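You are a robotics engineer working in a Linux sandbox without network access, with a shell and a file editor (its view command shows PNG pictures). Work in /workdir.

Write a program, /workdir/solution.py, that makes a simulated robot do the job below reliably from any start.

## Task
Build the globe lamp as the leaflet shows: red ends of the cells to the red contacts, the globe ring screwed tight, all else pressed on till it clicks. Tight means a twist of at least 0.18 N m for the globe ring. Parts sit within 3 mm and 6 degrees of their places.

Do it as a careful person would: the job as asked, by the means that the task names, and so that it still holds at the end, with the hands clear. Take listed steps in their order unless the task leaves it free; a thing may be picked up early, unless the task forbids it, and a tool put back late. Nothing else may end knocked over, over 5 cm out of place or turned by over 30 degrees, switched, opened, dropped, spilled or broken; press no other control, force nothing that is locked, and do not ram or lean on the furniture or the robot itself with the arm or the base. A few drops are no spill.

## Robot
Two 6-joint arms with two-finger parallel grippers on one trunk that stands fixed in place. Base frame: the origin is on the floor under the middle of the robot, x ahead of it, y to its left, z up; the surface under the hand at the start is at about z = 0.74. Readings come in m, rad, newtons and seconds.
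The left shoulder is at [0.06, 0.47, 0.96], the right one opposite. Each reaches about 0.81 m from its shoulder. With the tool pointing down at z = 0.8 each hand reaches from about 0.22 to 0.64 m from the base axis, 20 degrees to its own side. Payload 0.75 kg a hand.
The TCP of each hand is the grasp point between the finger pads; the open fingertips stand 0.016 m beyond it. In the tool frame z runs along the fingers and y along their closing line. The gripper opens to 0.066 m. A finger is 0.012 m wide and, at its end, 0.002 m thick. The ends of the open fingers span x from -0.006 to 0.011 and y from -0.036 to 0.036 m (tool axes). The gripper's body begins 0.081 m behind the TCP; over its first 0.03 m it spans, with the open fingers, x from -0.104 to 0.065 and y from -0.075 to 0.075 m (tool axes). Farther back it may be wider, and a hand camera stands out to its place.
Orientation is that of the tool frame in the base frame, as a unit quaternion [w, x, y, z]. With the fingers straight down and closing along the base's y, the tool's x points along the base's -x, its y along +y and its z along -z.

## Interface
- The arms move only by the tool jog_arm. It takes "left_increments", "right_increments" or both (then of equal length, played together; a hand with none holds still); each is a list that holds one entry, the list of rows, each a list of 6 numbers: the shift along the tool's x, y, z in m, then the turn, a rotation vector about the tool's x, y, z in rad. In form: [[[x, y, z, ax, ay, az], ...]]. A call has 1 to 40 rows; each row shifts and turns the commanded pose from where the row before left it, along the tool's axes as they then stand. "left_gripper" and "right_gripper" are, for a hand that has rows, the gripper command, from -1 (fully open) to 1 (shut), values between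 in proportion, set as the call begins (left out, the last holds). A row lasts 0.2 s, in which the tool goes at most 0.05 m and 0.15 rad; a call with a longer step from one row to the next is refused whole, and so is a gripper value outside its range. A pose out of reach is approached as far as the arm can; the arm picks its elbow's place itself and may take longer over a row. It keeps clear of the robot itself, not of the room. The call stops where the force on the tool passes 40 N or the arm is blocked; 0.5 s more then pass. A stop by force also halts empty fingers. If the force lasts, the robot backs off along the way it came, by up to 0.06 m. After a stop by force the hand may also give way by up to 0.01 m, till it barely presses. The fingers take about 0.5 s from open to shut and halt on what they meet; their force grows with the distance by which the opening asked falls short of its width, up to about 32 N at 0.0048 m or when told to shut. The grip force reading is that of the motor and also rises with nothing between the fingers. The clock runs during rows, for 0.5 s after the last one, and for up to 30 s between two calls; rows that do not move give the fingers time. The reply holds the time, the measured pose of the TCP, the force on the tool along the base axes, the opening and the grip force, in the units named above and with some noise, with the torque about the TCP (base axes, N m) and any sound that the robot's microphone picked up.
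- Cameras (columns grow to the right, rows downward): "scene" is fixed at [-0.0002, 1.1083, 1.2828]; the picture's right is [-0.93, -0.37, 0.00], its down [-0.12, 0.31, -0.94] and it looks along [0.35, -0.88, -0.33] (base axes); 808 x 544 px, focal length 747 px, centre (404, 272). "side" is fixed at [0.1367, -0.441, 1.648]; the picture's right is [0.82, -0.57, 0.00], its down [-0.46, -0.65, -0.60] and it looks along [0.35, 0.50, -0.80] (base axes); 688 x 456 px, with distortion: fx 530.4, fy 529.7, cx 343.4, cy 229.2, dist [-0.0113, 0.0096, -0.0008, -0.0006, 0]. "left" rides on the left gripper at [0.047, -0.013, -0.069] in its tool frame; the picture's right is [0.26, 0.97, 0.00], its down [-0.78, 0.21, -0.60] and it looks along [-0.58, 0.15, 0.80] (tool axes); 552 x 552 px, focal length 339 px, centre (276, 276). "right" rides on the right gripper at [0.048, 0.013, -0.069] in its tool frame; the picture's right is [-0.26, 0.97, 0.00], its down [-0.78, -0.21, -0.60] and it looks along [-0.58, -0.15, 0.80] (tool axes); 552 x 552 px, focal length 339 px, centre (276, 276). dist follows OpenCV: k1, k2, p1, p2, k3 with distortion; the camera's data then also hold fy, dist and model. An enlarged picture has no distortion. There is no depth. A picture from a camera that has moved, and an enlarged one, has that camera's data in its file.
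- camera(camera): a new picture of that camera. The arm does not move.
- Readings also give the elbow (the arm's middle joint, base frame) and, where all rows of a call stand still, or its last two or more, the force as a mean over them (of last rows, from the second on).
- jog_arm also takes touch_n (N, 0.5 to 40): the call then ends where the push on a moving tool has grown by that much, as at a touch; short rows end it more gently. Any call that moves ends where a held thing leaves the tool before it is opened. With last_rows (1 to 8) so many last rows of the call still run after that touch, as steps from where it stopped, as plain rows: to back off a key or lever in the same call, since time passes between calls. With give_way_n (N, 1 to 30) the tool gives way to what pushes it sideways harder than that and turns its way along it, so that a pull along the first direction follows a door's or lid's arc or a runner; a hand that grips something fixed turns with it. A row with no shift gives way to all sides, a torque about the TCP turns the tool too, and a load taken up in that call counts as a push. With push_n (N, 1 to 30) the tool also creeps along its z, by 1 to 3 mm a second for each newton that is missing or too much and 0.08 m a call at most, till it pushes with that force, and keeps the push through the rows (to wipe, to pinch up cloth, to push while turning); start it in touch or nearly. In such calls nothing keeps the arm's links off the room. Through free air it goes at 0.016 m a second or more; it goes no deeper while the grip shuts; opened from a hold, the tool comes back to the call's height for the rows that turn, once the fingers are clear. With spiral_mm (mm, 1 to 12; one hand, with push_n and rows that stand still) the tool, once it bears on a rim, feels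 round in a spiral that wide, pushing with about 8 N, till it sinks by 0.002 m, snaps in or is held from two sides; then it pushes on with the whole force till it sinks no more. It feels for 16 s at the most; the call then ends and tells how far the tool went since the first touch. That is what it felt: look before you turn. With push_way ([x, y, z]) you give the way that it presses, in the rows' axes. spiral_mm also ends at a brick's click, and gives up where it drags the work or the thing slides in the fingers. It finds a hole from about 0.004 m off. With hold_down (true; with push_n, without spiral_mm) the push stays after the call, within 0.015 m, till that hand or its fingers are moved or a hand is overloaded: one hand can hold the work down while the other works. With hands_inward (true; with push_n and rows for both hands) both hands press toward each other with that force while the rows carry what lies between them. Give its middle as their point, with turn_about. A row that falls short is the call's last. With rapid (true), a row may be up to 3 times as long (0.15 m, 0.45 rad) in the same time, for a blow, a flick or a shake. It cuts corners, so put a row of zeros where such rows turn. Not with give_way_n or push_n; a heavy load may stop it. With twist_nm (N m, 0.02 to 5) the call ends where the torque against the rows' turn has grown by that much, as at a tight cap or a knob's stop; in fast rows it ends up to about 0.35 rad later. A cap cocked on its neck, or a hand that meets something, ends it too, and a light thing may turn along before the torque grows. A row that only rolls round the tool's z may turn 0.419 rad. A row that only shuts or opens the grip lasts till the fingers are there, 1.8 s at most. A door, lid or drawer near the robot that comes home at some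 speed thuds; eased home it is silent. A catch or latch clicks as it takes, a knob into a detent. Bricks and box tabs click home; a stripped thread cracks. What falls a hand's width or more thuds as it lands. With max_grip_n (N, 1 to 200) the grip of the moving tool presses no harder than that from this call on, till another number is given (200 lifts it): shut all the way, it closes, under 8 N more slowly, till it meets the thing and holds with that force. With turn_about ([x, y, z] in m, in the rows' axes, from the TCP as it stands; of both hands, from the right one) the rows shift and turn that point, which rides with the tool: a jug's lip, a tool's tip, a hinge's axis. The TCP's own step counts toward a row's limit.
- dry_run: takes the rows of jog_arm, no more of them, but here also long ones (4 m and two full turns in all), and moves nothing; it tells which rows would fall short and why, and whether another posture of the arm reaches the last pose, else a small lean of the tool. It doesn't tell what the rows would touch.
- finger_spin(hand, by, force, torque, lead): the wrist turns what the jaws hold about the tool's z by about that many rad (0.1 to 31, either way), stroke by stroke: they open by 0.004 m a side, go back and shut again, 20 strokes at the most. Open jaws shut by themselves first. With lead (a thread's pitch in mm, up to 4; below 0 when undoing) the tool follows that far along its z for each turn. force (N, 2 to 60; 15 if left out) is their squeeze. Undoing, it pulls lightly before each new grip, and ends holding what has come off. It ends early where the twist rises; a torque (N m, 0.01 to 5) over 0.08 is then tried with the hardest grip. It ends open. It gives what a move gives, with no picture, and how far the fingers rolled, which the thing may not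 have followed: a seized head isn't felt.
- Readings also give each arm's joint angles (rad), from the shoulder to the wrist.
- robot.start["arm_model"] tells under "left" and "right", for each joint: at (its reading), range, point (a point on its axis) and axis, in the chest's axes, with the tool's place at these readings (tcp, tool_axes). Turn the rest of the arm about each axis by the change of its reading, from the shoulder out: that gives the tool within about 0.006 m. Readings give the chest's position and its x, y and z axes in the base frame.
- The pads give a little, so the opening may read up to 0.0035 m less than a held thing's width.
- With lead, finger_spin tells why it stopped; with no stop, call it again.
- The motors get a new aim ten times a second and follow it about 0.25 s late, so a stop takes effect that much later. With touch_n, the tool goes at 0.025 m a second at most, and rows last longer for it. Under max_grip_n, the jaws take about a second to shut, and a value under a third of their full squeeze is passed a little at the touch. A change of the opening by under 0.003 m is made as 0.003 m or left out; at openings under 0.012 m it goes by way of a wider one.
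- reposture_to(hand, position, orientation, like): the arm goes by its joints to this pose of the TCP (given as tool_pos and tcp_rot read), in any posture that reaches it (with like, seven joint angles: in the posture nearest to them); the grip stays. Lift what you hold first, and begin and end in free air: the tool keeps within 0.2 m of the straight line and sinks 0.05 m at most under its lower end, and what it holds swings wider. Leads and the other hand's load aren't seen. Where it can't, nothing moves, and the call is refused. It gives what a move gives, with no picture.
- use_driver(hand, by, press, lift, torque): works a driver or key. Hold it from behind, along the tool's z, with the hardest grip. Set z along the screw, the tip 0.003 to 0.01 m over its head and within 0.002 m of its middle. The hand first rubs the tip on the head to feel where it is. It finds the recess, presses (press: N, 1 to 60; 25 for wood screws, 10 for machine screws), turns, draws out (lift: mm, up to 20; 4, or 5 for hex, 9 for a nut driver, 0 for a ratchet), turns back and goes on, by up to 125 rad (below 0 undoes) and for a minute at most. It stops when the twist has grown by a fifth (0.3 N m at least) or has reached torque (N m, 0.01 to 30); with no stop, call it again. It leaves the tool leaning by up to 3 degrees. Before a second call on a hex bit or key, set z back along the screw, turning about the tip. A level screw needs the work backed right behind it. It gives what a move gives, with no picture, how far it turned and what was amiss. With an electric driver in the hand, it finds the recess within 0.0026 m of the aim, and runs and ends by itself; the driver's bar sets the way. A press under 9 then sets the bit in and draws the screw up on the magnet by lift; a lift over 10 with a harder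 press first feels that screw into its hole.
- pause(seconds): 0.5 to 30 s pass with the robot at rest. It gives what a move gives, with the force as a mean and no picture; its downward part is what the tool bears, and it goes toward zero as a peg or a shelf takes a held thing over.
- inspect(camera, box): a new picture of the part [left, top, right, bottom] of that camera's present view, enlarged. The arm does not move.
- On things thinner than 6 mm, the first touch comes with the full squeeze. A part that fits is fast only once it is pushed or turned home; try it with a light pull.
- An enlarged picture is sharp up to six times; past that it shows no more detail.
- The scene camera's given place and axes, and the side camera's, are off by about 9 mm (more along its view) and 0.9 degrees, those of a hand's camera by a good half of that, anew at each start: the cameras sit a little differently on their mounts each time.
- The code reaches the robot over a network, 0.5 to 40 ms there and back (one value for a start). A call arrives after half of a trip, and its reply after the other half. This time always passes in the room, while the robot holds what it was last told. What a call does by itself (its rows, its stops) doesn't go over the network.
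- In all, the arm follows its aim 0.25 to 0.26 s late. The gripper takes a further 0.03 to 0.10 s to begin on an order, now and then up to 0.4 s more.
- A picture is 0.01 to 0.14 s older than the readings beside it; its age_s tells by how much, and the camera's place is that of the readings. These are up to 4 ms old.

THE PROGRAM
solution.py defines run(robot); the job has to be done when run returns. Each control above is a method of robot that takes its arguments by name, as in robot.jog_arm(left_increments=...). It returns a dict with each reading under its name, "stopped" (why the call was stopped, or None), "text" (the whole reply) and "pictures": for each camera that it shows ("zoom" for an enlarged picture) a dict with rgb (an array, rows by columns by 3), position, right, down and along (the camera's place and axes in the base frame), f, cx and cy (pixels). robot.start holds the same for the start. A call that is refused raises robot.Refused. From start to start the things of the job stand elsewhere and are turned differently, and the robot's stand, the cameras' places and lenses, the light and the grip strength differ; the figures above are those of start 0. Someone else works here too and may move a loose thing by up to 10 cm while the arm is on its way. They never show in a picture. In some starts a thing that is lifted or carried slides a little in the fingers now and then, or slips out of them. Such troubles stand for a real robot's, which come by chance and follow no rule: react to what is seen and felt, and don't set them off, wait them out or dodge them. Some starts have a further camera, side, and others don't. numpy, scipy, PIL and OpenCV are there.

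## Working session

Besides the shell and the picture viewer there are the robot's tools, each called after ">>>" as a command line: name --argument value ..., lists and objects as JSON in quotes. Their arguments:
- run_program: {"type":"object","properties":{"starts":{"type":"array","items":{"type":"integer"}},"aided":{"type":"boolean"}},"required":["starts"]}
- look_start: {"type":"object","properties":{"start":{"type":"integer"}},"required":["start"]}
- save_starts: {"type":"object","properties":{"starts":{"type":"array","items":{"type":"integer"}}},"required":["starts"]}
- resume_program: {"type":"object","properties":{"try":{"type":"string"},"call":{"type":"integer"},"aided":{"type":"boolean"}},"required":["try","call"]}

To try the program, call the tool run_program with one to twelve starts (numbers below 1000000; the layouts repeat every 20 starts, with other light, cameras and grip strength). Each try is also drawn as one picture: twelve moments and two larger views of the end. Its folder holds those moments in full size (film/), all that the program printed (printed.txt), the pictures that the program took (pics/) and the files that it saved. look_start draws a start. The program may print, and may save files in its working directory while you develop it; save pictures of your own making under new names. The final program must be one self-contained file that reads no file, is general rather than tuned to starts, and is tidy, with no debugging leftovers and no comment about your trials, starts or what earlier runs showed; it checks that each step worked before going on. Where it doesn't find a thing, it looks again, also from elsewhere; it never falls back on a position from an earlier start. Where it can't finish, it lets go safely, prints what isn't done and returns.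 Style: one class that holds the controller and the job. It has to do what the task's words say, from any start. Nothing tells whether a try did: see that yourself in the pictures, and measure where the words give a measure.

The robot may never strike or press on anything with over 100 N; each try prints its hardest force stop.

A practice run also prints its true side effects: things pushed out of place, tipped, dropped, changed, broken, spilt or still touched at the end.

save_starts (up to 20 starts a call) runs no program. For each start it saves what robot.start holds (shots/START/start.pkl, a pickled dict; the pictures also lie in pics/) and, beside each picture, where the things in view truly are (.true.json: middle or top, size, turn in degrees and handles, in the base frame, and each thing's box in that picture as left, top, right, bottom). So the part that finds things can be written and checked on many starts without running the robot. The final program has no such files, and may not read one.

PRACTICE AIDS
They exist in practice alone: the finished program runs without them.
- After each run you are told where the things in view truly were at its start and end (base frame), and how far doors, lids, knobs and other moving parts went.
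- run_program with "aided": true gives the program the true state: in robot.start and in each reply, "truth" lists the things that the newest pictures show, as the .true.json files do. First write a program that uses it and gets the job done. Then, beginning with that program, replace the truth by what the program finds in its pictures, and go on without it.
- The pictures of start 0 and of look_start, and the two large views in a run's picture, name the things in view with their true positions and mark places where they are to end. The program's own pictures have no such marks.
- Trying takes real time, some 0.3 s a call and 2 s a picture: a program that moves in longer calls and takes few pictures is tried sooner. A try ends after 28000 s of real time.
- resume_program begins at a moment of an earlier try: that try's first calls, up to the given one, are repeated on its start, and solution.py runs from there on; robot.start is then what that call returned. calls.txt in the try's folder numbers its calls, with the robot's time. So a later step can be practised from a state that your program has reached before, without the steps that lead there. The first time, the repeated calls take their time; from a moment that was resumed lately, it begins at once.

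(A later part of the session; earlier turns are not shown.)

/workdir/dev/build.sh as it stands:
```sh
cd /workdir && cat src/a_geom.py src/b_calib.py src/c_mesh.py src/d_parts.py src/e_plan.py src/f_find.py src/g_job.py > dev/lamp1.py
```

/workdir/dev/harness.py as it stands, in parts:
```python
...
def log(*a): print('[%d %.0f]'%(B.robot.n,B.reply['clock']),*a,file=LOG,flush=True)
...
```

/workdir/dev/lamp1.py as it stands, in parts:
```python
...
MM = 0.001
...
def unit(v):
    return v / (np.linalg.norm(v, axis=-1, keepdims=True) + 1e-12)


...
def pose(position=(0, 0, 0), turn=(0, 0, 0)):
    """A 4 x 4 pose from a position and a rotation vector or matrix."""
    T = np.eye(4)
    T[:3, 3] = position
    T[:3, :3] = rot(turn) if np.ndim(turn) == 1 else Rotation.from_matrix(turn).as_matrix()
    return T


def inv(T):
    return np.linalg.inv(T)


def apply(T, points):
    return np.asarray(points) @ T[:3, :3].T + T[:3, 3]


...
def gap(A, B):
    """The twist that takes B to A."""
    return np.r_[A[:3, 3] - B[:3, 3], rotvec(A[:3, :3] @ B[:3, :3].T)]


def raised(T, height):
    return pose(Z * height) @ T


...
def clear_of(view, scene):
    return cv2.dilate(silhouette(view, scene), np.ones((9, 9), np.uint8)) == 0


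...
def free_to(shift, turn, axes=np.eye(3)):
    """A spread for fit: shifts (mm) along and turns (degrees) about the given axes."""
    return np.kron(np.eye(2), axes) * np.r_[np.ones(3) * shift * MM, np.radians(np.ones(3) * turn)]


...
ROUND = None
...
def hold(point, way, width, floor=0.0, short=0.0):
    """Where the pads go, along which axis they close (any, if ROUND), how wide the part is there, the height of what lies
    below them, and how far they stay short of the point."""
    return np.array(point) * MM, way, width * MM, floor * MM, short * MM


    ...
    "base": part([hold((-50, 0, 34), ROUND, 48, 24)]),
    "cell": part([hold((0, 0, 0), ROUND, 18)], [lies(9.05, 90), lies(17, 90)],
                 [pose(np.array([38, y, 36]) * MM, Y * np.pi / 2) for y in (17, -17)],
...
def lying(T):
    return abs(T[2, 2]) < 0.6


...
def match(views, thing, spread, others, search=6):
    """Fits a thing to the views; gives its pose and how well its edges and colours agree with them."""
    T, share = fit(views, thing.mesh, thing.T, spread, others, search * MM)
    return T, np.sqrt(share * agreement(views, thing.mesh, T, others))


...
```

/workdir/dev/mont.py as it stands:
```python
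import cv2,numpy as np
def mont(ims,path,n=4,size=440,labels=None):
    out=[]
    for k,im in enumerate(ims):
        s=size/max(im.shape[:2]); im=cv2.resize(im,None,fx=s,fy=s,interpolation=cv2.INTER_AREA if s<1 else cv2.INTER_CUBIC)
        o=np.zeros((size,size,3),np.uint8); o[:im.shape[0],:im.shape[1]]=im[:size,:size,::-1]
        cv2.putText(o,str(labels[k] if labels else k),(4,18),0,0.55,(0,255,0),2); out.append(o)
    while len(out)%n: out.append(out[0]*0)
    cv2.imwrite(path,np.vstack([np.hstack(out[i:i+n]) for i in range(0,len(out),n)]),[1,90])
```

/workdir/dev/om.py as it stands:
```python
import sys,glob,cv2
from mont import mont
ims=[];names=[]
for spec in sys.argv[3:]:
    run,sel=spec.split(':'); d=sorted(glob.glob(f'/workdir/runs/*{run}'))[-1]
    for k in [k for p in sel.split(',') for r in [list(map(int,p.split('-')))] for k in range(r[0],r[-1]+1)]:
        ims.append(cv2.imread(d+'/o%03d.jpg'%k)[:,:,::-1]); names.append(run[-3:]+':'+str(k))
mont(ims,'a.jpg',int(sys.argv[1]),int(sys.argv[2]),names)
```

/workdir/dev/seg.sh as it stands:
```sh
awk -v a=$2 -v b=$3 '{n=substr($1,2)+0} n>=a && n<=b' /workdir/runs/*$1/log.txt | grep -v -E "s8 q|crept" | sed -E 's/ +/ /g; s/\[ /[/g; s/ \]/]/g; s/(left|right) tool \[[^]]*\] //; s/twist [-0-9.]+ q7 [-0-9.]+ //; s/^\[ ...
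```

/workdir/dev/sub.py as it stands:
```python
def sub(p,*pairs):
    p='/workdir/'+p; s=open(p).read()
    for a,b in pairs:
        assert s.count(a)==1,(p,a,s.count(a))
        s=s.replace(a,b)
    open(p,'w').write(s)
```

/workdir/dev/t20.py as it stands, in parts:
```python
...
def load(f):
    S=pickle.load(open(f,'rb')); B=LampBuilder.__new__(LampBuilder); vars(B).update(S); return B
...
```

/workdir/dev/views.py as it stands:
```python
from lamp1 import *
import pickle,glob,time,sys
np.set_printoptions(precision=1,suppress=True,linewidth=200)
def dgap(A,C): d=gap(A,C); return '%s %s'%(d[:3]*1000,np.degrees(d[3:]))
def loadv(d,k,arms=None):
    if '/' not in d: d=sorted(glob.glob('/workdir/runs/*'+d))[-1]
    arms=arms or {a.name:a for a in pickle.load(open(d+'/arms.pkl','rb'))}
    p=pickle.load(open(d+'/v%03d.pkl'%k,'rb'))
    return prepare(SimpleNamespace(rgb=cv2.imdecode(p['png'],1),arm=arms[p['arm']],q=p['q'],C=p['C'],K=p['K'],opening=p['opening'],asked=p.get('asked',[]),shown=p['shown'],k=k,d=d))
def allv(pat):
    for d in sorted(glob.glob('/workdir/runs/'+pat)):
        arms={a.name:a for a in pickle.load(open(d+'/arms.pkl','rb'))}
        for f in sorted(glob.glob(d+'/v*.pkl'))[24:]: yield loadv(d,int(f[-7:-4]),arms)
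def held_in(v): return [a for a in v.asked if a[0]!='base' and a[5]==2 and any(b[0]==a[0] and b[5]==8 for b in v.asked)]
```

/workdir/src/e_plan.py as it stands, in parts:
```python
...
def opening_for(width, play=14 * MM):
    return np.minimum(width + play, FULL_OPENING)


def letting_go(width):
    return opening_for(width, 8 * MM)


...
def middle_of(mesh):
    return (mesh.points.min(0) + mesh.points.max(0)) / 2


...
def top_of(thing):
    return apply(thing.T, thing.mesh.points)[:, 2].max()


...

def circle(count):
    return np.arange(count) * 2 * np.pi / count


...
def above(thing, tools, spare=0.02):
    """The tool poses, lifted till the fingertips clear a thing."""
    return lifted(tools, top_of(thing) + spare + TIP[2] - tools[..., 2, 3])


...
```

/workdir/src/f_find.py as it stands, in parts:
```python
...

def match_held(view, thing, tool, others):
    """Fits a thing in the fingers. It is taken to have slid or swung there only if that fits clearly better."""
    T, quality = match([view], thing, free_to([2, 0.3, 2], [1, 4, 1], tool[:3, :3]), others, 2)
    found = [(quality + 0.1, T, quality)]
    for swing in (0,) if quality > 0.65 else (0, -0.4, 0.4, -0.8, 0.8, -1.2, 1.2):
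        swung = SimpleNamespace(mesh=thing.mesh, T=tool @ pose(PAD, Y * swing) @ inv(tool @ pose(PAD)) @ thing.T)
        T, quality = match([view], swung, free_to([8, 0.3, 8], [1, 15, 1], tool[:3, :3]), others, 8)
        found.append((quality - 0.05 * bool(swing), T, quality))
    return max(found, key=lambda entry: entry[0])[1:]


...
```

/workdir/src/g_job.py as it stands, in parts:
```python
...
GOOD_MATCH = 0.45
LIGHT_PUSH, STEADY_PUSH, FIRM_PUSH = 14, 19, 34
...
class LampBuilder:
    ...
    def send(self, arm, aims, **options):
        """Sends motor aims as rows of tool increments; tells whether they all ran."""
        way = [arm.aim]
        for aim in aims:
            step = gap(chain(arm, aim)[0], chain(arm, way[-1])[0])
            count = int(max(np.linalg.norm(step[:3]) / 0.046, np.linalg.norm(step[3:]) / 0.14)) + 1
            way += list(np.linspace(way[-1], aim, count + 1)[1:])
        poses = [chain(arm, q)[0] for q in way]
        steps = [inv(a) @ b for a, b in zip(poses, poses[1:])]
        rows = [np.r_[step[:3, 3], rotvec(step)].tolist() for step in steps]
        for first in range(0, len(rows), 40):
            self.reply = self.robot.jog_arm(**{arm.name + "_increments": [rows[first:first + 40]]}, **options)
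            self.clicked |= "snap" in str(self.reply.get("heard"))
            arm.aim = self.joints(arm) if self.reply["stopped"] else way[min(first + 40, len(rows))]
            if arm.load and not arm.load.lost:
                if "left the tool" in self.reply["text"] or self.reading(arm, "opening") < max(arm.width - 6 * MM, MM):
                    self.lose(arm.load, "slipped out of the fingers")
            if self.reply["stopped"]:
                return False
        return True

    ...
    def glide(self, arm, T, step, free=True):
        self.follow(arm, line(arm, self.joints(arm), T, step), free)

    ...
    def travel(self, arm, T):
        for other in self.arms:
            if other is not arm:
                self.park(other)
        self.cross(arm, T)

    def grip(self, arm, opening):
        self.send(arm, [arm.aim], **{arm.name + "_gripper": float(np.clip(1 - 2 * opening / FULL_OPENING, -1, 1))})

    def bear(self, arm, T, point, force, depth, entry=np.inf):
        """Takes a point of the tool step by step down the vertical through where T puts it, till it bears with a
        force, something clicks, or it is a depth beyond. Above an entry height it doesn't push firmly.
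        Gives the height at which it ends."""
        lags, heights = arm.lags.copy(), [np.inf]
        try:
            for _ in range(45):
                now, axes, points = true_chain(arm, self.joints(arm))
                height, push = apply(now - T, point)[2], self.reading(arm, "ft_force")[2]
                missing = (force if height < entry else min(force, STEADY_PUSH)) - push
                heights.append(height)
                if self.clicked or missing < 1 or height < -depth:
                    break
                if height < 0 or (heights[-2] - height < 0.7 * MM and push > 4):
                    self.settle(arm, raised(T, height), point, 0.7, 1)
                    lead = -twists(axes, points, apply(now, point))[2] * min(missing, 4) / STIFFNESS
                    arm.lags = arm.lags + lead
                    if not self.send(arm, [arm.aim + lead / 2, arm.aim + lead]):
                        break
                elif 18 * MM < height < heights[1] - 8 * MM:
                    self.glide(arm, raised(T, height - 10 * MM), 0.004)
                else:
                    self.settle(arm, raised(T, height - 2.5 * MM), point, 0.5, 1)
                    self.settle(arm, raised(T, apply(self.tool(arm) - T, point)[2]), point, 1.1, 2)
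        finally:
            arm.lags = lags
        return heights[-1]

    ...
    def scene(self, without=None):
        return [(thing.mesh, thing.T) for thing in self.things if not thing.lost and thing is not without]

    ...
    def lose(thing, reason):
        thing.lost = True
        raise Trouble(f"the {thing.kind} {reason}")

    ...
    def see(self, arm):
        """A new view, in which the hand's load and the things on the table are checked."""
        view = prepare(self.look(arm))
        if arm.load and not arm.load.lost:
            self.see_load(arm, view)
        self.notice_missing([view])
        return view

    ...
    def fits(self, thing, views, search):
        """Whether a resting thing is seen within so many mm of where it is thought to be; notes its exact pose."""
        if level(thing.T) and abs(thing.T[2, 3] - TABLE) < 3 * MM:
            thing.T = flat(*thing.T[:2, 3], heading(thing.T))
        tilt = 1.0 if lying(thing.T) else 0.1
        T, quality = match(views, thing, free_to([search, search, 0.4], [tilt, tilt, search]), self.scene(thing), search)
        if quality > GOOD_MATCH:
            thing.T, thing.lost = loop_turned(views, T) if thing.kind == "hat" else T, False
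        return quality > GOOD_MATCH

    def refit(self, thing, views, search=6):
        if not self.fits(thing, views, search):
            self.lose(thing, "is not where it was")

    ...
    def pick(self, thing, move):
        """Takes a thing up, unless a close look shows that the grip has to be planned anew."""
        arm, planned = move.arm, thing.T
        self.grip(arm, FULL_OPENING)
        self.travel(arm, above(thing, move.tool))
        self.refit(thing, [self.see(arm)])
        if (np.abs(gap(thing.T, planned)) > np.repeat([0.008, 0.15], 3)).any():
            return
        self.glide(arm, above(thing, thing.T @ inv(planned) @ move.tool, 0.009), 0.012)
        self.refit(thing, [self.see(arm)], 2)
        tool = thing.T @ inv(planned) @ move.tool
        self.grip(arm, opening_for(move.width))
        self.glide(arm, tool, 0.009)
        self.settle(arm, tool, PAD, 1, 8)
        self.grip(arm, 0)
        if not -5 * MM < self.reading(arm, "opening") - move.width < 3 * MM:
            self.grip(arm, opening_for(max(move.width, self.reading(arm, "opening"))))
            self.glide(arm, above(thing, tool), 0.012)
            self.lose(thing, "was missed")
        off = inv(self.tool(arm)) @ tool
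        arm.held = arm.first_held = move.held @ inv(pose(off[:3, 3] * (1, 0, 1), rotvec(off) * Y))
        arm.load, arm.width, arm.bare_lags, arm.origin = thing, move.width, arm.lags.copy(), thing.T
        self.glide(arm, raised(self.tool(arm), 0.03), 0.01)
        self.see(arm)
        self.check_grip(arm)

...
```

```bash
cd /workdir/dev; python3 om.py 3 400 037_start90:59-60 037_start90:67-70; sh seg.sh 037_start90 245 258 | cut -c1-100;  sh seg.sh 037_start90 283 329 | cut -c1-100
```

```text
245 held stick pic [58] q 0.54 [0.3 -1.6 0.6] [0. -0.4 0.] slid 2.2 swung 0
245 match base pic [58] s6 q 0.76 col 0.59 [0. 1.8 0.3] [-0. 0. 0.]
248 held stick pic [59] q 0.62 [-0.1 -0.4 0.2] [0.3 0.2 0.1] slid 2.7 swung 1
248 match base pic [59] s2 q 0.81 col 0.81 [0.2 -0.1 0.2] [0.1 0. 0.]
251 settle 2 [0.1 0.4 -0.2] [0.1 -0.1 0.1]
251 bear 34 F [-10. -2.8 5.2] open 15.4 [0.1 0.4 6.8] [0.1 -0.1 0.1]
252 . F [-12.2 -3.9 8.6] open 15.4 [0.2 -0.6 5.8] [-0. -0.1 0.1]
253 . F [-11. -8. 11.] open 15.4 [0.4 -0.6 5.8] [-0.1 -0.2 0.1]
254 . F [0.5 0.1 16.2] open 15.4 [0.3 -0.5 5.6] [-0.8 -0.8 0.7]
255 . F [-4.4 -0.3 21.] open 15.4 [0.8 -2.4 4.1] [-2. -1.9 1.6]
256 OFFER 4.1 
258 held stick pic [60] q 0.11 [0.1 -0.6 1.2] [-0.4 -0.6 0.] slid 3.6 swung -0
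258 LOSE stick is not seen in the fingers
258 SAY Trouble: the stick is not seen in the fingers
283 held stick pic [66] q 0.78 [-0.2 0.3 -0.8] [-1.5 -0.1 -0.1] slid 0.6 swung -0
283 match base pic [66] s6 q 0.59 col 0.71 [-1.1 -1.8 0.] [0. 0. -2.7]
286 held stick pic [67] q 0.68 [0.1 -0.1 0.1] [-0. -0.2 -0.] slid 0.7 swung -0
286 match base pic [67] s2 q 0.63 col 0.80 [-0.4 -0.6 -0.1] [0. 0. -0.2]
295 settle 8 [1.9 0.8 4.4] [0.3 -0.2 0.1]
295 bear 34 F [5.3 3.8 25.1] open 15.4 [1.9 0.8 11.4] [0.3 -0.2 0.1]
296 OFFER 11.4 
298 held stick pic [68] q 0.53 [0.1 0. 0.7] [-0.6 -0.1 -0.] slid 1.3 swung 0
298 match base pic [68] s2 q 0.67 col 0.84 [-0.3 -0.8 0.2] [0. 0. -0.2]
307 settle 8 [0. 1.3 1.3] [-0.3 -0. -0.1]
307 bear 34 F [-4.4 4.8 32.9] open 15.7 [0. 1.3 8.3] [-0.3 -0. -0.1]
308 OFFER 8.3 
310 held stick pic [69] q 0.57 [0.2 -0.4 3.] [0.2 -0.5 -0.] slid 4.3 swung 0
310 match base pic [69] s2 q 0.68 col 0.85 [0.3 -0.2 -0.1] [0. 0. 0.]
319 settle 8 [-1.8 0.3 -1.2] [0.1 -0.1 0.8]
319 bear 34 F [1.8 0.7 -1.7] open 15.7 [-1.7 1.9 5.8] [0.1 -0.1 0.8]
320 . F [-14.2 -5.9 24.4] open 15.7 [-1.6 4.1 2.1] [1. 0.9 -0.3]
321 . F [2.2 1. 1.1] open 15.7 [0.4 2.5 1.7] [-0.1 0. -0.3]
322 . F [-12.7 -1.3 26.9] open 15.7 [0.7 2.3 1.6] [0. -0.1 -0.3]
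323 . F [-9.5 -0.5 30.5] open 15.7 [1. 1.5 1.1] [-0.4 -0.7 0.5]
324 . F [-4.9 2.6 24.] open 15.7 [0.8 1.3 1.1] [-0.6 -0.6 0.7]
325 . F [1.6 4.5 29.4] open 15.7 [0.6 1.2 1.] [-0.6 -0.6 0.7]
326 . F [1.2 5.5 37.6] open 15.7 [0.9 0.9 0.8] [-1.2 -0.9 1.4]
327 OFFER 0.8 
328 held stick pic [70] q 0.58 [-0.3 -1.4 9.1] [2. -0.7 0.1] slid 13.6 swung -2
329 SAY Trouble: the stick doesn't enter its seat
```

View /workdir/dev/a.jpg

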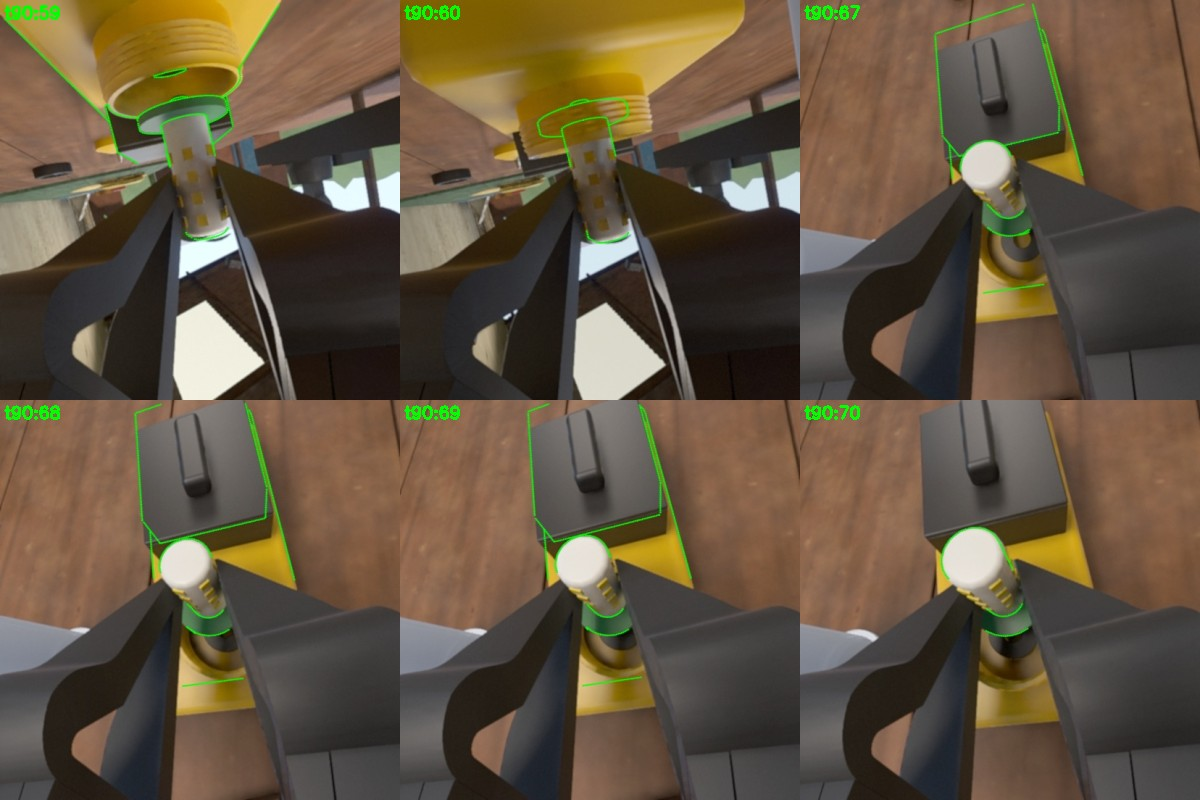

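```bash
cd /workdir/dev; cat > t25.py <<'E'
from views import *
for v in allv(sys.argv[1]):
    for a in v.asked:
        if a[0]=='held': v.free&=clear_of(v,[(a[2],a[6])])
    for a in v.asked:
        if a[0] in('held',) or a[7]>0.75 or a[5]==8: continue
        kind,mesh,T0,spread,others,search,T1,q1=a
        if kind=='ring' and T0[2,3]>0.76 or kind!='base' and search==3: continue
        th=SimpleNamespace(kind=kind,mesh=mesh,T=T0); tilt=1.0 if lying(T0) else 0.1
        for s in (15,):
            T,q=match([v],th,free_to([s,s,0.4],[tilt,tilt,s]),others,s)
            if q>q1+0.04 or (np.linalg.norm(gap(T,T1)[:3])>0.003 and q>q1-0.02) or (v.d.endswith('90') and v.k in(66,67)): print(v.d[-7:],v.k,kind,'s%d %.2f -> %.2f'%(s,q1,q),dgap(T,T1),flush=True)
E
(python3 t25.py '03[56]_*' > o1.txt &  python3 t25.py '037_*' > o2.txt; wait); cat o1.txt o2.txt
cat > t26.py <<'E'
import re,glob,sys
kind=sys.argv[1]
for f in sorted(glob.glob('/workdir/runs/'+sys.argv[2]+'/log.txt')):
    on=False; seq=[]
    for l in open(f):
        if 'INSERT' in l: on=kind in l
        if 'PICK' in l: on=False
        if on and (' . ' in l or 'bear' in l):
            g=re.findall(r'\[([^\]]*)\]',l)
            if len(g)>=5: seq.append('%s/%.0f'%(g[3].split()[2],float(g[2].split()[2])))
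        if on and 'OFFER' in l: print(f[-15:-8],' '.join(seq[-7:]),'C' if 'click' in l else '--'); seq=[]
E
python3 t26.py stick '03[5-7]_*'
```

```text
start82 95 base s15 0.55 -> 0.56 [2.5 1.8 0.1] [-0.  -0.  -0.1]
start82 106 ring s15 0.00 -> 0.00 [-37.8  35.4   0. ] [0. 0. 1.]
start85 61 base s15 0.62 -> 0.61 [ 9.9  0.5 -0. ] [-0.   0.  11.3]
start89 94 hat s15 0.07 -> 0.89 [ 33.8 -15.3   0.2] [ 0.  -0.   2.7]
start90 66 base s15 0.59 -> 0.88 [ -0.9 -15.6  -0. ] [ 0.  -0.  -0.3]
start90 67 base s15 0.63 -> 0.89 [ -0.8 -15.1   0.1] [-0. -0. -0.]
start90 68 base s15 0.67 -> 0.88 [ -0.6 -14.3   0.1] [-0.  -0.   0.1]
start90 69 base s15 0.68 -> 0.88 [ -0.6 -14.1   0.1] [-0.1  0.   0.1]
start90 106 hat s15 0.04 -> 0.96 [ 13.1 -48.6  -0.4] [ 0.   0.  -0.4]
start61 7.2/-7 5.7/6 4.9/6 3.7/10 3.1/14 -0./14 C
start68 3.7/11 3.6/15 2.7/-4 2.1/3 -1.3/19 -1.9/19 -2./16 C
start78 7.5/3 5.7/4 5.1/4 4.6/6 3.9/16 3.8/17 3.7/21 --
start78 6.4/-9 5./6 4.9/6 4.5/15 4.4/21 --
start78 5.8/5 4.7/7 4.3/8 4.1/5 4.5/4 4.4/14 4.1/20 --
start78 4.8/8 4.7/10 4.2/7 2.7/12 1.5/18 1.1/21 -1.3/27 C
start79 5.5/8 4.3/11 3.9/13 4./8 2.3/13 2.1/16 -0.5/23 C
start80 5.2/7 5.2/6 3./12 3./15 0.6/18 -1.2/22 -1.2/23 C
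start81 4.6/-7 4.8/6 4.7/3 4.7/10 4.6/18 4.6/19 4.6/22 --
start81 6.5/5 5.5/8 5.1/8 3.7/13 3.6/15 2.4/22 0.8/22 C
start82 7.1/4 6.2/5 5.2/6 4.5/10 3./16 2.4/20 -0.5/27 C
start83 4.2/9 4.2/10 4.2/11 4.2/10 4.2/12 4.3/13 4.2/18 --
start83 6.3/4 5.5/5 3.9/9 3.8/11 2./15 1.9/20 -0.8/22 C
start84 4.3/9 4./7 2.3/15 2.3/15 1.2/20 0.7/23 -1.3/28 C
start85 5./14 5.1/15 5./17 5.2/-1 5.2/0 4.7/23 4.6/20 --
start85 5.4/7 5.3/7 4.9/11 4.7/10 4.5/16 4.6/17 4.5/19 --
start85 6.3/6 6.3/7 4.5/10 3.9/15 2.5/17 2.5/18 -0./14 C
start86 5./7 4.9/7 3.3/11 2.4/16 1.6/16 1.4/20 -0.5/21 C
start87 4.9/6 3.9/12 3.3/13 2.2/17 2.2/20 1.5/22 -0.3/26 C
start82 2.4/12 2.1/17 2.1/12 0.6/17 -0.2/23 -0.6/23 -1.2/23 C
start85 3.3/10 3.3/14 3./14 1.9/14 1.6/16 1./22 -1.1/24 C
start88 2.7/-0 1.8/5 1.5/15 1.3/14 0./18 -2.2/24 -2.3/23 C
start89 5.1/7 4.9/7 3.3/13 2.8/15 2.5/17 2./20 -1.2/25 C
start90 6.8/5 5.8/9 5.8/11 5.6/16 4.1/21 --
start90 11.4/25 --
start90 8.3/33 --
start90 2.1/24 1.7/1 1.6/27 1.1/30 1.1/24 1./29 0.8/38 --
start90 5.2/7 4.9/6 3.5/12 3.1/16 1.7/17 -0.2/19 -0.3/18 C
start91 5.9/5 5.4/9 3.8/14 3.6/15 3.3/16 0.6/17 C
```

```bash
cd /workdir/dev; cat > p.py <<'E'
from sub import sub
sub('src/g_job.py',
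('''        tilt = 1.0 if lying(thing.T) else 0.1
        T, quality = match(views, thing, free_to([search, search, 0.4], [tilt, tilt, search]), self.scene(thing), search)
''','''        T, quality = match_resting(views, thing, self.scene(thing), search)
'''),
('''        """Whether a resting thing is seen within so many mm of where it is thought to be; notes its exact pose."""''',
'''        """Whether a resting thing is seen near where it is thought to be; notes its exact pose."""'''),
('''                missing = (force if height < entry else min(force, STEADY_PUSH)) - push
                heights.append(height)
''','''                entering = height < entry or MM < heights[-1] - height < 3 * MM
                missing = (force if entering else min(force, STEADY_PUSH)) - push
                heights.append(height)
'''),
('''Above an entry height it doesn't push firmly.
        Gives''','''Held up above an entry height, it doesn't push firmly.
        Gives'''),
('''                    self.lose(arm.load, "slipped out of the fingers")
''','''                    arm.load.T = self.tool(arm) @ inv(arm.held)
                    self.lose(arm.load, "slipped out of the fingers")
'''),
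('''        self.refit(thing, [self.see(arm)])
        if (np.abs(gap(thing.T, planned)) > np.repeat([0.008, 0.15], 3)).any():
            return
        self.glide(arm, above(thing, thing.T @ inv(planned) @ move.tool, 0.009), 0.012)
        self.refit(thing, [self.see(arm)], 2)
        tool = thing.T @ inv(planned) @ move.tool
        self.grip(arm, opening_for(move.width))
''','''        self.refit(thing, [self.see(arm)])
        if alike(thing.T, planned):
            self.glide(arm, above(thing, thing.T @ inv(planned) @ move.tool, 0.009), 0.012)
            self.refit(thing, [self.see(arm)], 2)
        if not alike(thing.T, planned):
            return
        tool = thing.T @ inv(planned) @ move.tool
        self.grip(arm, opening_for(move.width))
'''))
sub('src/e_plan.py',
('''def circle(count):''','''def alike(A, B):
    return (np.abs(gap(A, B)) < np.repeat([0.008, 0.15], 3)).all()


def circle(count):'''))
sub('src/f_find.py',
('''def match_held(''','''def match_resting(views, thing, others, search):
    """Fits a thing that may have shifted by so many mm. It is taken to have gone farther only if that fits clearly better."""
    tilt = 1.0 if lying(thing.T) else 0.1
    near = match(views, thing, free_to([search, search, 0.4], [tilt, tilt, search]), others, search)
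    if near[1] > 0.75:
        return near
    far = match(views, thing, free_to([15, 15, 0.4], [tilt, tilt, 15]), others, 15)
    return far if far[1] > max(near[1], GOOD_MATCH) + 0.1 else near


def match_held('''))
sub('src/d_parts.py',('''[hold((0, 0, 0), ROUND, 18)]''','''[hold((0, 0, 0), ROUND, 18, short=-2)]'''))
E
python3 p.py; sh build.sh
cat > inject.py <<'E'
from harness import *
import harness
class Drop(Dev):
    plan=None
    def insert(s,arm,goal):
        kind=arm.load.kind
        if s.plan is None:
            s.rng=np.random.default_rng(int(abs(s.robot.start['left_tool_pos'][0])*1e4)); s.plan=dict(PLAN)
        if s.plan.get(kind,0)>0:
            s.plan[kind]-=1; thing=arm.load
            hover=top_of(s.base)+0.015-apply(goal,thing.mesh.points)[:,2].min()
            T=raised(goal@arm.held,hover); d=(s.tool(arm)-T)[:3,3]*(1,1,0); back=max(s.rng.uniform(-0.01,0.07),0)
            T=pose(unit(d)*back)@T
            s.travel(arm,T); log('INJECT',kind,'back %.0f'%(back*1000)); arm.load=None; s.grip(arm,letting_go(arm.width)); s.robot.pause(seconds=1); arm.load=thing; s.grip(arm,0)
            log('INJECT failed')
        return super().insert(arm,goal)
    def spot(s,thing,views):
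        super().spot(thing,views)
        if s.k>24:
            for t in s.robot.truth or []:
                if t['name'].split()[-1]==thing.kind: log('  TRUTH',t['name'],np.round(np.array(t['middle'])*1000-(0,0,740)),'found middle',None if thing.lost else np.round(apply(thing.T,middle_of(thing.mesh))*1000-(0,0,740)))
    def tighten(s): return True
    def mount(s,kind,*a): return True if kind in SKIP else super().mount(kind,*a)
PLAN={}; SKIP=()
E
cat > ../solution.py <<'E'
import sys; sys.path.insert(0,'/workdir/dev')
import harness, inject
inject.PLAN.update(cell=3,cover=2,stick=2); inject.SKIP=('globe','ring','hat')
def run(robot): harness.run(robot,cls=inject.Drop)
E
python3 -c "
import json,glob; d=json.load(open(glob.glob('/workdir/shots/*/pics/*left*.true.json')[0])); print(str(d)[:300])"
```

```text
{'time_s': 0.0, 'things': [{'name': 'lamp base', 'centre': [0.36, 0.245, 0.761], 'size': [0.18, 0.084, 0.042], 'yaw': 22.0, 'tilt': 0, 'foot_top_z': [0.74, 0.782], 'box': [289, 0, 408, 219]}, {'name': 'lamp globe', 'centre': [0.579, 0.102, 0.78], 'size': [0.049, 0.049, 0.08], 'yaw': -63.0, 'tilt': 0
```

```bash
cd /workdir/dev; sed -i "s/np.array(t\['middle'\])\*1000-(0,0,740)),/np.array(t['centre'])*1000-(0,0,740)),'tilt',t['tilt'],/; s/    def mount(s,kind,\*a): return True if kind in SKIP else super().mount(kind,\*a)/&\n    def persist(s,*a):\n        if s.plan is not None: s.plan=dict(PLAN)\n        return super().persist(*a)/" inject.py; sed -i 's/cell=3/cell=2/' ../solution.py; cat > inj.sh <<'E'
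for d in "$@"; do echo "#### $d"; grep -E "INJECT|TRUTH|OFFER|SAY|PRESS|PICK|\*\* .*force" /workdir/runs/$d/log.txt | grep -v "slipped out" | sed -E 's/ +/ /g; s/\.[0-9]?( |\])/\1/g; s/\[ /[/g; s/^\[([0-9]+) [0-9]+\]/\1/; s/(PICK .* lean [0-9>]*).*/\1/; s/ cost [0-9]+//; s/TRUTH (lamp|cell|light|globe) /T /; s/found middle/f/; s/SAY Trouble: the/!/' | cut -c1-75 | tr '\n' ';'; echo; done
E
```

```text
(no output)
```

>>> run_program --starts '[84,86,87,83]' --aided true

```text
start 84: the program ran to its end; ended at 491 s after 205 calls; force stops 0; side effects: none; picture: runs/038_start84/film.png
truly, at the start (base frame, m): lamp base middle [0.511, -0.004, 0.761], turned -77.0 degrees; lamp globe middle [0.387, 0.229, 0.78], turned -110.0 degrees; lamp cell middle [0.544, -0.19, 0.757], turned -54.0 degrees; lamp cell middle [0.579, -0.165, 0.757], turned -54.0 degrees; cell cover middle [0.407, -0.062, 0.759], turned 7.0 degrees; light stick middle [0.617, 0.05, 0.753], turned -147.0 degrees; globe ring middle [0.614, 0.348, 0.749], turned 46.0 degrees; lamp hat middle [0.54, 0.246, 0.756], turned -136.0 degrees; wooden ring middle [0.436, 0.168, 0.745], turned -76.0 degrees; cell rest middle [0.56, -0.179, 0.746], turned -54.0 degrees
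truly, at the end (base frame, m): lamp base middle [0.286, -0.02, 0.761], turned -90.0 degrees; lamp globe middle [0.387, 0.229, 0.78], turned -110.0 degrees; lamp cell middle [0.27, -0.058, 0.783], turned -94.0 degrees; lamp cell middle [0.352, -0.089, 0.749], turned -90.0 degrees; cell cover middle [0.407, -0.062, 0.759], turned 7.0 degrees; light stick middle [0.617, 0.05, 0.753], turned -147.0 degrees; globe ring middle [0.614, 0.348, 0.749], turned 46.0 degrees; lamp hat middle [0.54, 0.246, 0.756], turned -136.0 degrees; wooden ring middle [0.436, 0.168, 0.745], turned -76.0 degrees
Trouble: the cell slipped out of the fingers
Trouble: the cell was missed
Trouble: the cell slipped out of the fingers
Trouble: the cell is out of the hands' reach
Trouble: the cell is out of the hands' reach
Trouble: the cell is out of the hands' reach
Trouble: the cell is out of the hands' reach
Trouble: the cell is out of the hands' reach
Trouble: the cell is out of the hands' reach
Trouble: the cell is out of the hands' reach
Not done: the first cell, the second cell, the cell cover, the light stick, the globe, the globe ring, tightening the ring, the hat
calls 205 pics 64 real 605 cpu 82 rss 457

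start 86: the program ran to its end; ended at 568 s after 243 calls; force stops 0; side effects: none; picture: runs/038_start86/film.png
truly, at the start (base frame, m): lamp base middle [0.454, 0.006, 0.761], turned -119.0 degrees; lamp globe middle [0.708, 0.207, 0.78], turned -108.0 degrees; lamp cell middle [0.438, -0.155, 0.757], turned -109.0 degrees; lamp cell middle [0.48, -0.17, 0.757], turned -109.0 degrees; cell cover middle [0.588, -0.328, 0.759], turned 62.0 degrees; light stick middle [0.588, 0.024, 0.753], turned 78.0 degrees; globe ring middle [0.506, 0.303, 0.749], turned 106.0 degrees; lamp hat middle [0.596, 0.28, 0.756], turned -47.0 degrees; cell rest middle [0.457, -0.162, 0.746], turned -109.0 degrees; wooden ring middle [0.493, 0.174, 0.745], turned -91.0 degrees
truly, at the end (base frame, m): lamp base middle [0.309, 0.007, 0.761], turned -90.0 degrees; lamp globe middle [0.708, 0.207, 0.78], turned -108.0 degrees; lamp cell middle [0.369, -0.052, 0.749], turned -89.0 degrees; lamp cell middle [0.327, -0.031, 0.777], turned -90.0 degrees; cell cover middle [0.588, -0.328, 0.759], turned 62.0 degrees; light stick middle [0.588, 0.024, 0.753], turned 78.0 degrees; globe ring middle [0.506, 0.303, 0.749], turned 106.0 degrees; lamp hat middle [0.596, 0.28, 0.756], turned -47.0 degrees
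Trouble: the cell slipped out of the fingers
Trouble: the cell slipped out of the fingers
Trouble: the cell is out of the hands' reach
Trouble: the cell is out of the hands' reach
Trouble: the cell is out of the hands' reach
Trouble: the cell is out of the hands' reach
Trouble: the cell is out of the hands' reach
Trouble: the cell is out of the hands' reach
Trouble: the cell is out of the hands' reach
Trouble: the cell is out of the hands' reach
Trouble: the cell is out of the hands' reach
Trouble: the cell is out of the hands' reach
Not done: the second cell, the cell cover, the light stick, the globe, the globe ring, tightening the ring, the hat
calls 243 pics 77 real 706 cpu 95 rss 456

start 87: the program ran to its end; ended at 554 s after 238 calls; force stops 0; side effects: none; picture: runs/038_start87/film.png
truly, at the start (base frame, m): lamp base middle [0.505, 0.023, 0.761], turned -95.0 degrees; lamp globe middle [0.332, 0.336, 0.78], turned 120.0 degrees; lamp cell middle [0.385, -0.163, 0.757], turned -105.0 degrees; lamp cell middle [0.428, -0.174, 0.757], turned -105.0 degrees; cell cover middle [0.525, -0.156, 0.759], turned -62.0 degrees; light stick middle [0.38, 0.039, 0.753], turned -8.0 degrees; globe ring middle [0.626, 0.106, 0.749], turned -16.0 degrees; lamp hat middle [0.326, 0.21, 0.756], turned 19.0 degrees; cell rest middle [0.405, -0.168, 0.746], turned -105.0 degrees; wooden ring middle [0.477, 0.191, 0.745], turned -95.0 degrees
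truly, at the end (base frame, m): lamp base middle [0.284, -0.02, 0.761], turned -91.0 degrees; lamp globe middle [0.332, 0.336, 0.78], turned 120.0 degrees; lamp cell middle [0.689, -0.058, 0.749], turned -93.0 degrees; lamp cell middle [0.301, -0.058, 0.776], turned -91.0 degrees; cell cover middle [0.525, -0.156, 0.759], turned -62.0 degrees; light stick middle [0.38, 0.039, 0.753], turned -8.0 degrees; globe ring middle [0.626, 0.106, 0.749], turned -16.0 degrees; lamp hat middle [0.326, 0.21, 0.756], turned 19.0 degrees; cell rest middle [0.406, -0.169, 0.746], turned -105.0 degrees
Trouble: the cell slipped out of the fingers
Trouble: the cell slipped out of the fingers
Trouble: the cell is out of the hands' reach
Trouble: the cell is out of the hands' reach
Trouble: the cell is out of the hands' reach
Trouble: the cell is out of the hands' reach
Trouble: the cell is out of the hands' reach
Trouble: the cell is out of the hands' reach
Trouble: the cell is out of the hands' reach
Trouble: the cell is out of the hands' reach
Trouble: the cell is out of the hands' reach
Trouble: the cell is out of the hands' reach
Not done: the second cell, the cell cover, the light stick, the globe, the globe ring, tightening the ring, the hat
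calls 238 pics 74 real 704 cpu 87 rss 457

start 83: the program ran to its end; ended at 803 s after 382 calls; force stops 1, the hardest at 40 N; side effects: none; picture: runs/038_start83/film.png
truly, at the start (base frame, m): lamp base middle [0.36, 0.245, 0.761], turned 22.0 degrees; lamp globe middle [0.579, 0.102, 0.78], turned -63.0 degrees; lamp cell middle [0.311, -0.158, 0.757], turned -55.0 degrees; lamp cell middle [0.347, -0.133, 0.757], turned -55.0 degrees; cell cover middle [0.596, -0.125, 0.759], turned 178.0 degrees; light stick middle [0.505, -0.153, 0.753], turned 3.0 degrees; globe ring middle [0.308, -0.015, 0.749], turned 69.0 degrees; lamp hat middle [0.482, -0.048, 0.756], turned -38.0 degrees; cell rest middle [0.328, -0.146, 0.746], turned -55.0 degrees; wooden ring middle [0.448, 0.099, 0.745], turned -93.0 degrees
truly, at the end (base frame, m): lamp base middle [0.27, 0.144, 0.761], turned -88.0 degrees; lamp globe middle [0.579, 0.102, 0.78], turned -63.0 degrees; lamp cell middle [0.289, 0.107, 0.776], turned -87.0 degrees; lamp cell middle [0.255, 0.106, 0.776], turned -88.0 degrees; cell cover middle [0.317, 0.089, 0.777], turned -103.0 degrees; light stick middle [0.505, -0.153, 0.753], turned 3.0 degrees; globe ring middle [0.308, -0.015, 0.749], turned 69.0 degrees; lamp hat middle [0.482, -0.048, 0.756], turned -38.0 degrees; cell rest middle [0.329, -0.145, 0.746], turned -55.0 degrees
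Trouble: the cell slipped out of the fingers
Trouble: the cell slipped out of the fingers
Trouble: the cell is out of the hands' reach
Trouble: the cell is out of the hands' reach
Trouble: the cell is out of the hands' reach
Trouble: the cell is out of the hands' reach
Trouble: the cell slipped out of the fingers
Trouble: the cell slipped out of the fingers
Trouble: the cover slipped out of the fingers
Trouble: the hand didn't get to its place
Trouble: stopped in row 2 (left hand): the force on the tool passed its limit at 40 N (the readings are from after the stop); the commanded pose is now the measured one
Trouble: the cover is out of the hands' reach
Trouble: the cover is out of the hands' reach
Trouble: the cover is out of the hands' reach
Trouble: the cover is out of the hands' reach
Trouble: the cover is out of the hands' reach
Trouble: the cover is out of the hands' reach
Trouble: the cover is out of the hands' reach
Not done: the cell cover, the light stick, the globe, the globe ring, tightening the ring, the hat
calls 382 pics 109 real 1084 cpu 109 rss 506
```

```bash
cd /workdir/dev; sed -i "s/| tr '\\\\n' ';'/| awk '!(\$2==\"!\"\&\&seen[\$3\$4\$5\$6]++>0) \&\& !(\$2==\"T\"\&\&seen[\$4\$5\$6\$10]++>0)' | tr '\\\\n' ';'/" inj.sh; sh inj.sh 038_start84 038_start86 038_start87 038_start83
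```

```text
#### 038_start84
52 PICK base left w 48 lean 16>16;79 PICK cell right w 18 lean 7>0;93 INJECT cell back 1;106 T cell [269 -58 43] tilt 178 f [268 -46 43];106 T cell [579 -165 17] tilt 11 f [268 -46 43];106 PICK cell right w 18 lean 8>8;121 ! cell was missed;128 T cell [270 -58 43] tilt 178 f [269 -48 34];128 T cell [579 -165 17] tilt 11 f [269 -48 34];128 PICK cell right w 18 lean 11>8;141 INJECT cell back 55;154 T cell [270 -58 43] tilt 178 f [350 -91 9];154 T cell [352 -89 9] tilt 18 f [350 -91 9];154 ! cell is out of the hands' reach;178 T cell [270 -58 43] tilt 178 f [349 -91 9];178 T cell [352 -89 9] tilt 18 f [349 -91 9];205 SAY Not done: the first cell, the second cell, the cell cover, the ligh;
#### 038_start86
52 PICK base left w 48 lean 16>16;74 PICK cell right w 18 lean 0>0;87 INJECT cell back 70;100 T cell [438 -156 17] tilt 11 f [379 -79 10];100 T cell [377 -72 9] tilt 13 f [379 -79 10];100 PICK cell right w 18 lean 8>8;112 INJECT cell back 49;125 T cell [369 -52 9] tilt 6 f [370 -59 9];125 T cell [435 -97 9] tilt 84 f [370 -59 9];133 T cell [369 -52 9] tilt 6 f [436 -105 9];133 T cell [435 -97 9] tilt 84 f [436 -105 9];133 PICK cell right w 18 lean 11>8;164 OFFER 1 clicked;169 ! cell is out of the hands' reach;176 T cell [327 -31 37] tilt 78 f [370 -58 9];243 SAY Not done: the second cell, the cell cover, the light stick, the glo;
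#### 038_start87
52 PICK base left w 48 lean 16>16;79 PICK cell right w 18 lean 0>0;91 INJECT cell back 14;104 T cell [689 -58 9] tilt 72 f [685 -57 17];104 T cell [428 -174 17] tilt 11 f [685 -57 17];104 PICK cell right w 18 lean 8>8;116 INJECT cell back 17;129 T cell [689 -58 9] tilt 72 f [519 -36 9];129 T cell [515 -36 9] tilt 121 f [519 -36 9];129 PICK cell right w 18 lean 18>16;159 OFFER 0 clicked;164 ! cell is out of the hands' reach;171 T cell [689 -58 9] tilt 72 f [692 -57 10];171 T cell [301 -58 36] tilt 129 f [692 -57 10];227 T cell [689 -58 9] tilt 72 f [691 -57 10];227 T cell [301 -58 36] tilt 129 f [691 -57 10];238 SAY Not done: the second cell, the cell cover, the light stick, the glo;
#### 038_start83
52 PICK base left w 48 lean 0>1;74 PICK cell right w 18 lean 18>16;86 INJECT cell back 8;99 T cell [311 -158 17] tilt 11 f [298 98 42];99 T cell [294 87 43] tilt 96 f [298 98 42];99 PICK cell left w 18 lean 8>2;112 INJECT cell back 66;126 T cell [311 -158 17] tilt 11 f [293 161 31];126 T cell [286 177 51] tilt 101 f [293 161 31];126 PICK cell right w 18 lean 8>9;157 OFFER 0 clicked;169 T cell [298 92 36] tilt 11 f [291 160 44];169 T cell [287 176 51] tilt 101 f [291 160 44];169 ! cell is out of the hands' reach;185 T cell [298 92 36] tilt 11 f [290 159 49];185 T cell [287 176 51] tilt 101 f [290 159 49];201 PICK cell left w 18 lean 18>14;213 INJECT cell back 56;216 INJECT failed;230 T cell [298 93 36] tilt 11 f [268 101 43];230 T cell [266 105 43] tilt 71 f [268 101 43];230 PICK cell left w 18 lean 11>10;242 INJECT cell back 44;256 T cell [297 92 36] tilt 11 f [282 119 53];256 T cell [281 122 46] tilt 52 f [282 119 53];256 PICK cell left w 18 lean 8>4;283 OFFER 0 clicked;288 PICK cover right w 13 lean 32>32;302 INJECT cover back 53;315 T cover [332 76 37] tilt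 45 f [327 79 20];315 PICK cover left w 43 lean 2>1;322 ! hand didn't get to its place;322 PICK cover left w 43 lean 0>0;331 ** jog_arm {'stopped in row 2 (left hand)': 'the force on the tool pass;331 SAY Trouble: stopped in row 2 (left hand): the force on the tool passed;331 ! cover is out of the hands' reach;339 T cover [317 89 37] tilt 45 f [312 86 20];382 SAY Not done: the cell cover, the light stick, the globe, the globe rin;
```

```bash
cd /workdir/dev; sh seg.sh 038_start84 106 128 | grep -E "match|spot|shut|settle" | cut -c1-100; sh seg.sh 038_start83 315 320 | grep -E "match|spot"; python3 om.py 4 330 038_start84:38-39 038_start83:74-74 038_start87:48-48
```

```text
106 spot cell 3 [268.3 -45.6 42.8] tilt 90.0 yaw 85.9
110 match cell pic [36] s6 q 0.67 col 0.80 [0.3 5.7 0.2] [-0.1 0.3 0.]
110 match cell pic [36] s15 q 0.67 col 0.79 [0.3 5.7 0.2] [-0.2 -0. 0.1]
112 match cell pic [37] s2 q 0.70 col 0.83 [-0.4 -1.2 0.5] [-0.4 0.1 0.]
112 match cell pic [37] s15 q 0.71 col 0.83 [-0.4 -1.3 0.5] [-0.3 0.3 0.]
118 settle 4 [0.4 0.8 -0.4] [0.3 -0.6 0.1]
119 shut F [-3.7 -7.1 3.8] open 23.7
128 spot cell 3 [269. -48. 34.] tilt 91.6 yaw 85.5
315 spot cover 3 [326.8 78.5 0.2] tilt 2.3 yaw -100.3
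318 match cover pic [88] s6 q 0.53 col 0.92 [5.4 4.6 -0.] [-0. -0. 1.9]
318 match cover pic [88] s15 q 0.53 col 0.92 [5.5 4.8 -0.] [-0. -0. 1.8]
320 match cover pic [89] s2 q 0.53 col 0.93 [-2.3 0.2 0.2] [-0. 0. -3.5]
320 match cover pic [89] s15 q 0.39 col 0.91 [0.8 3.2 0.] [0. -0. -7.4]
```

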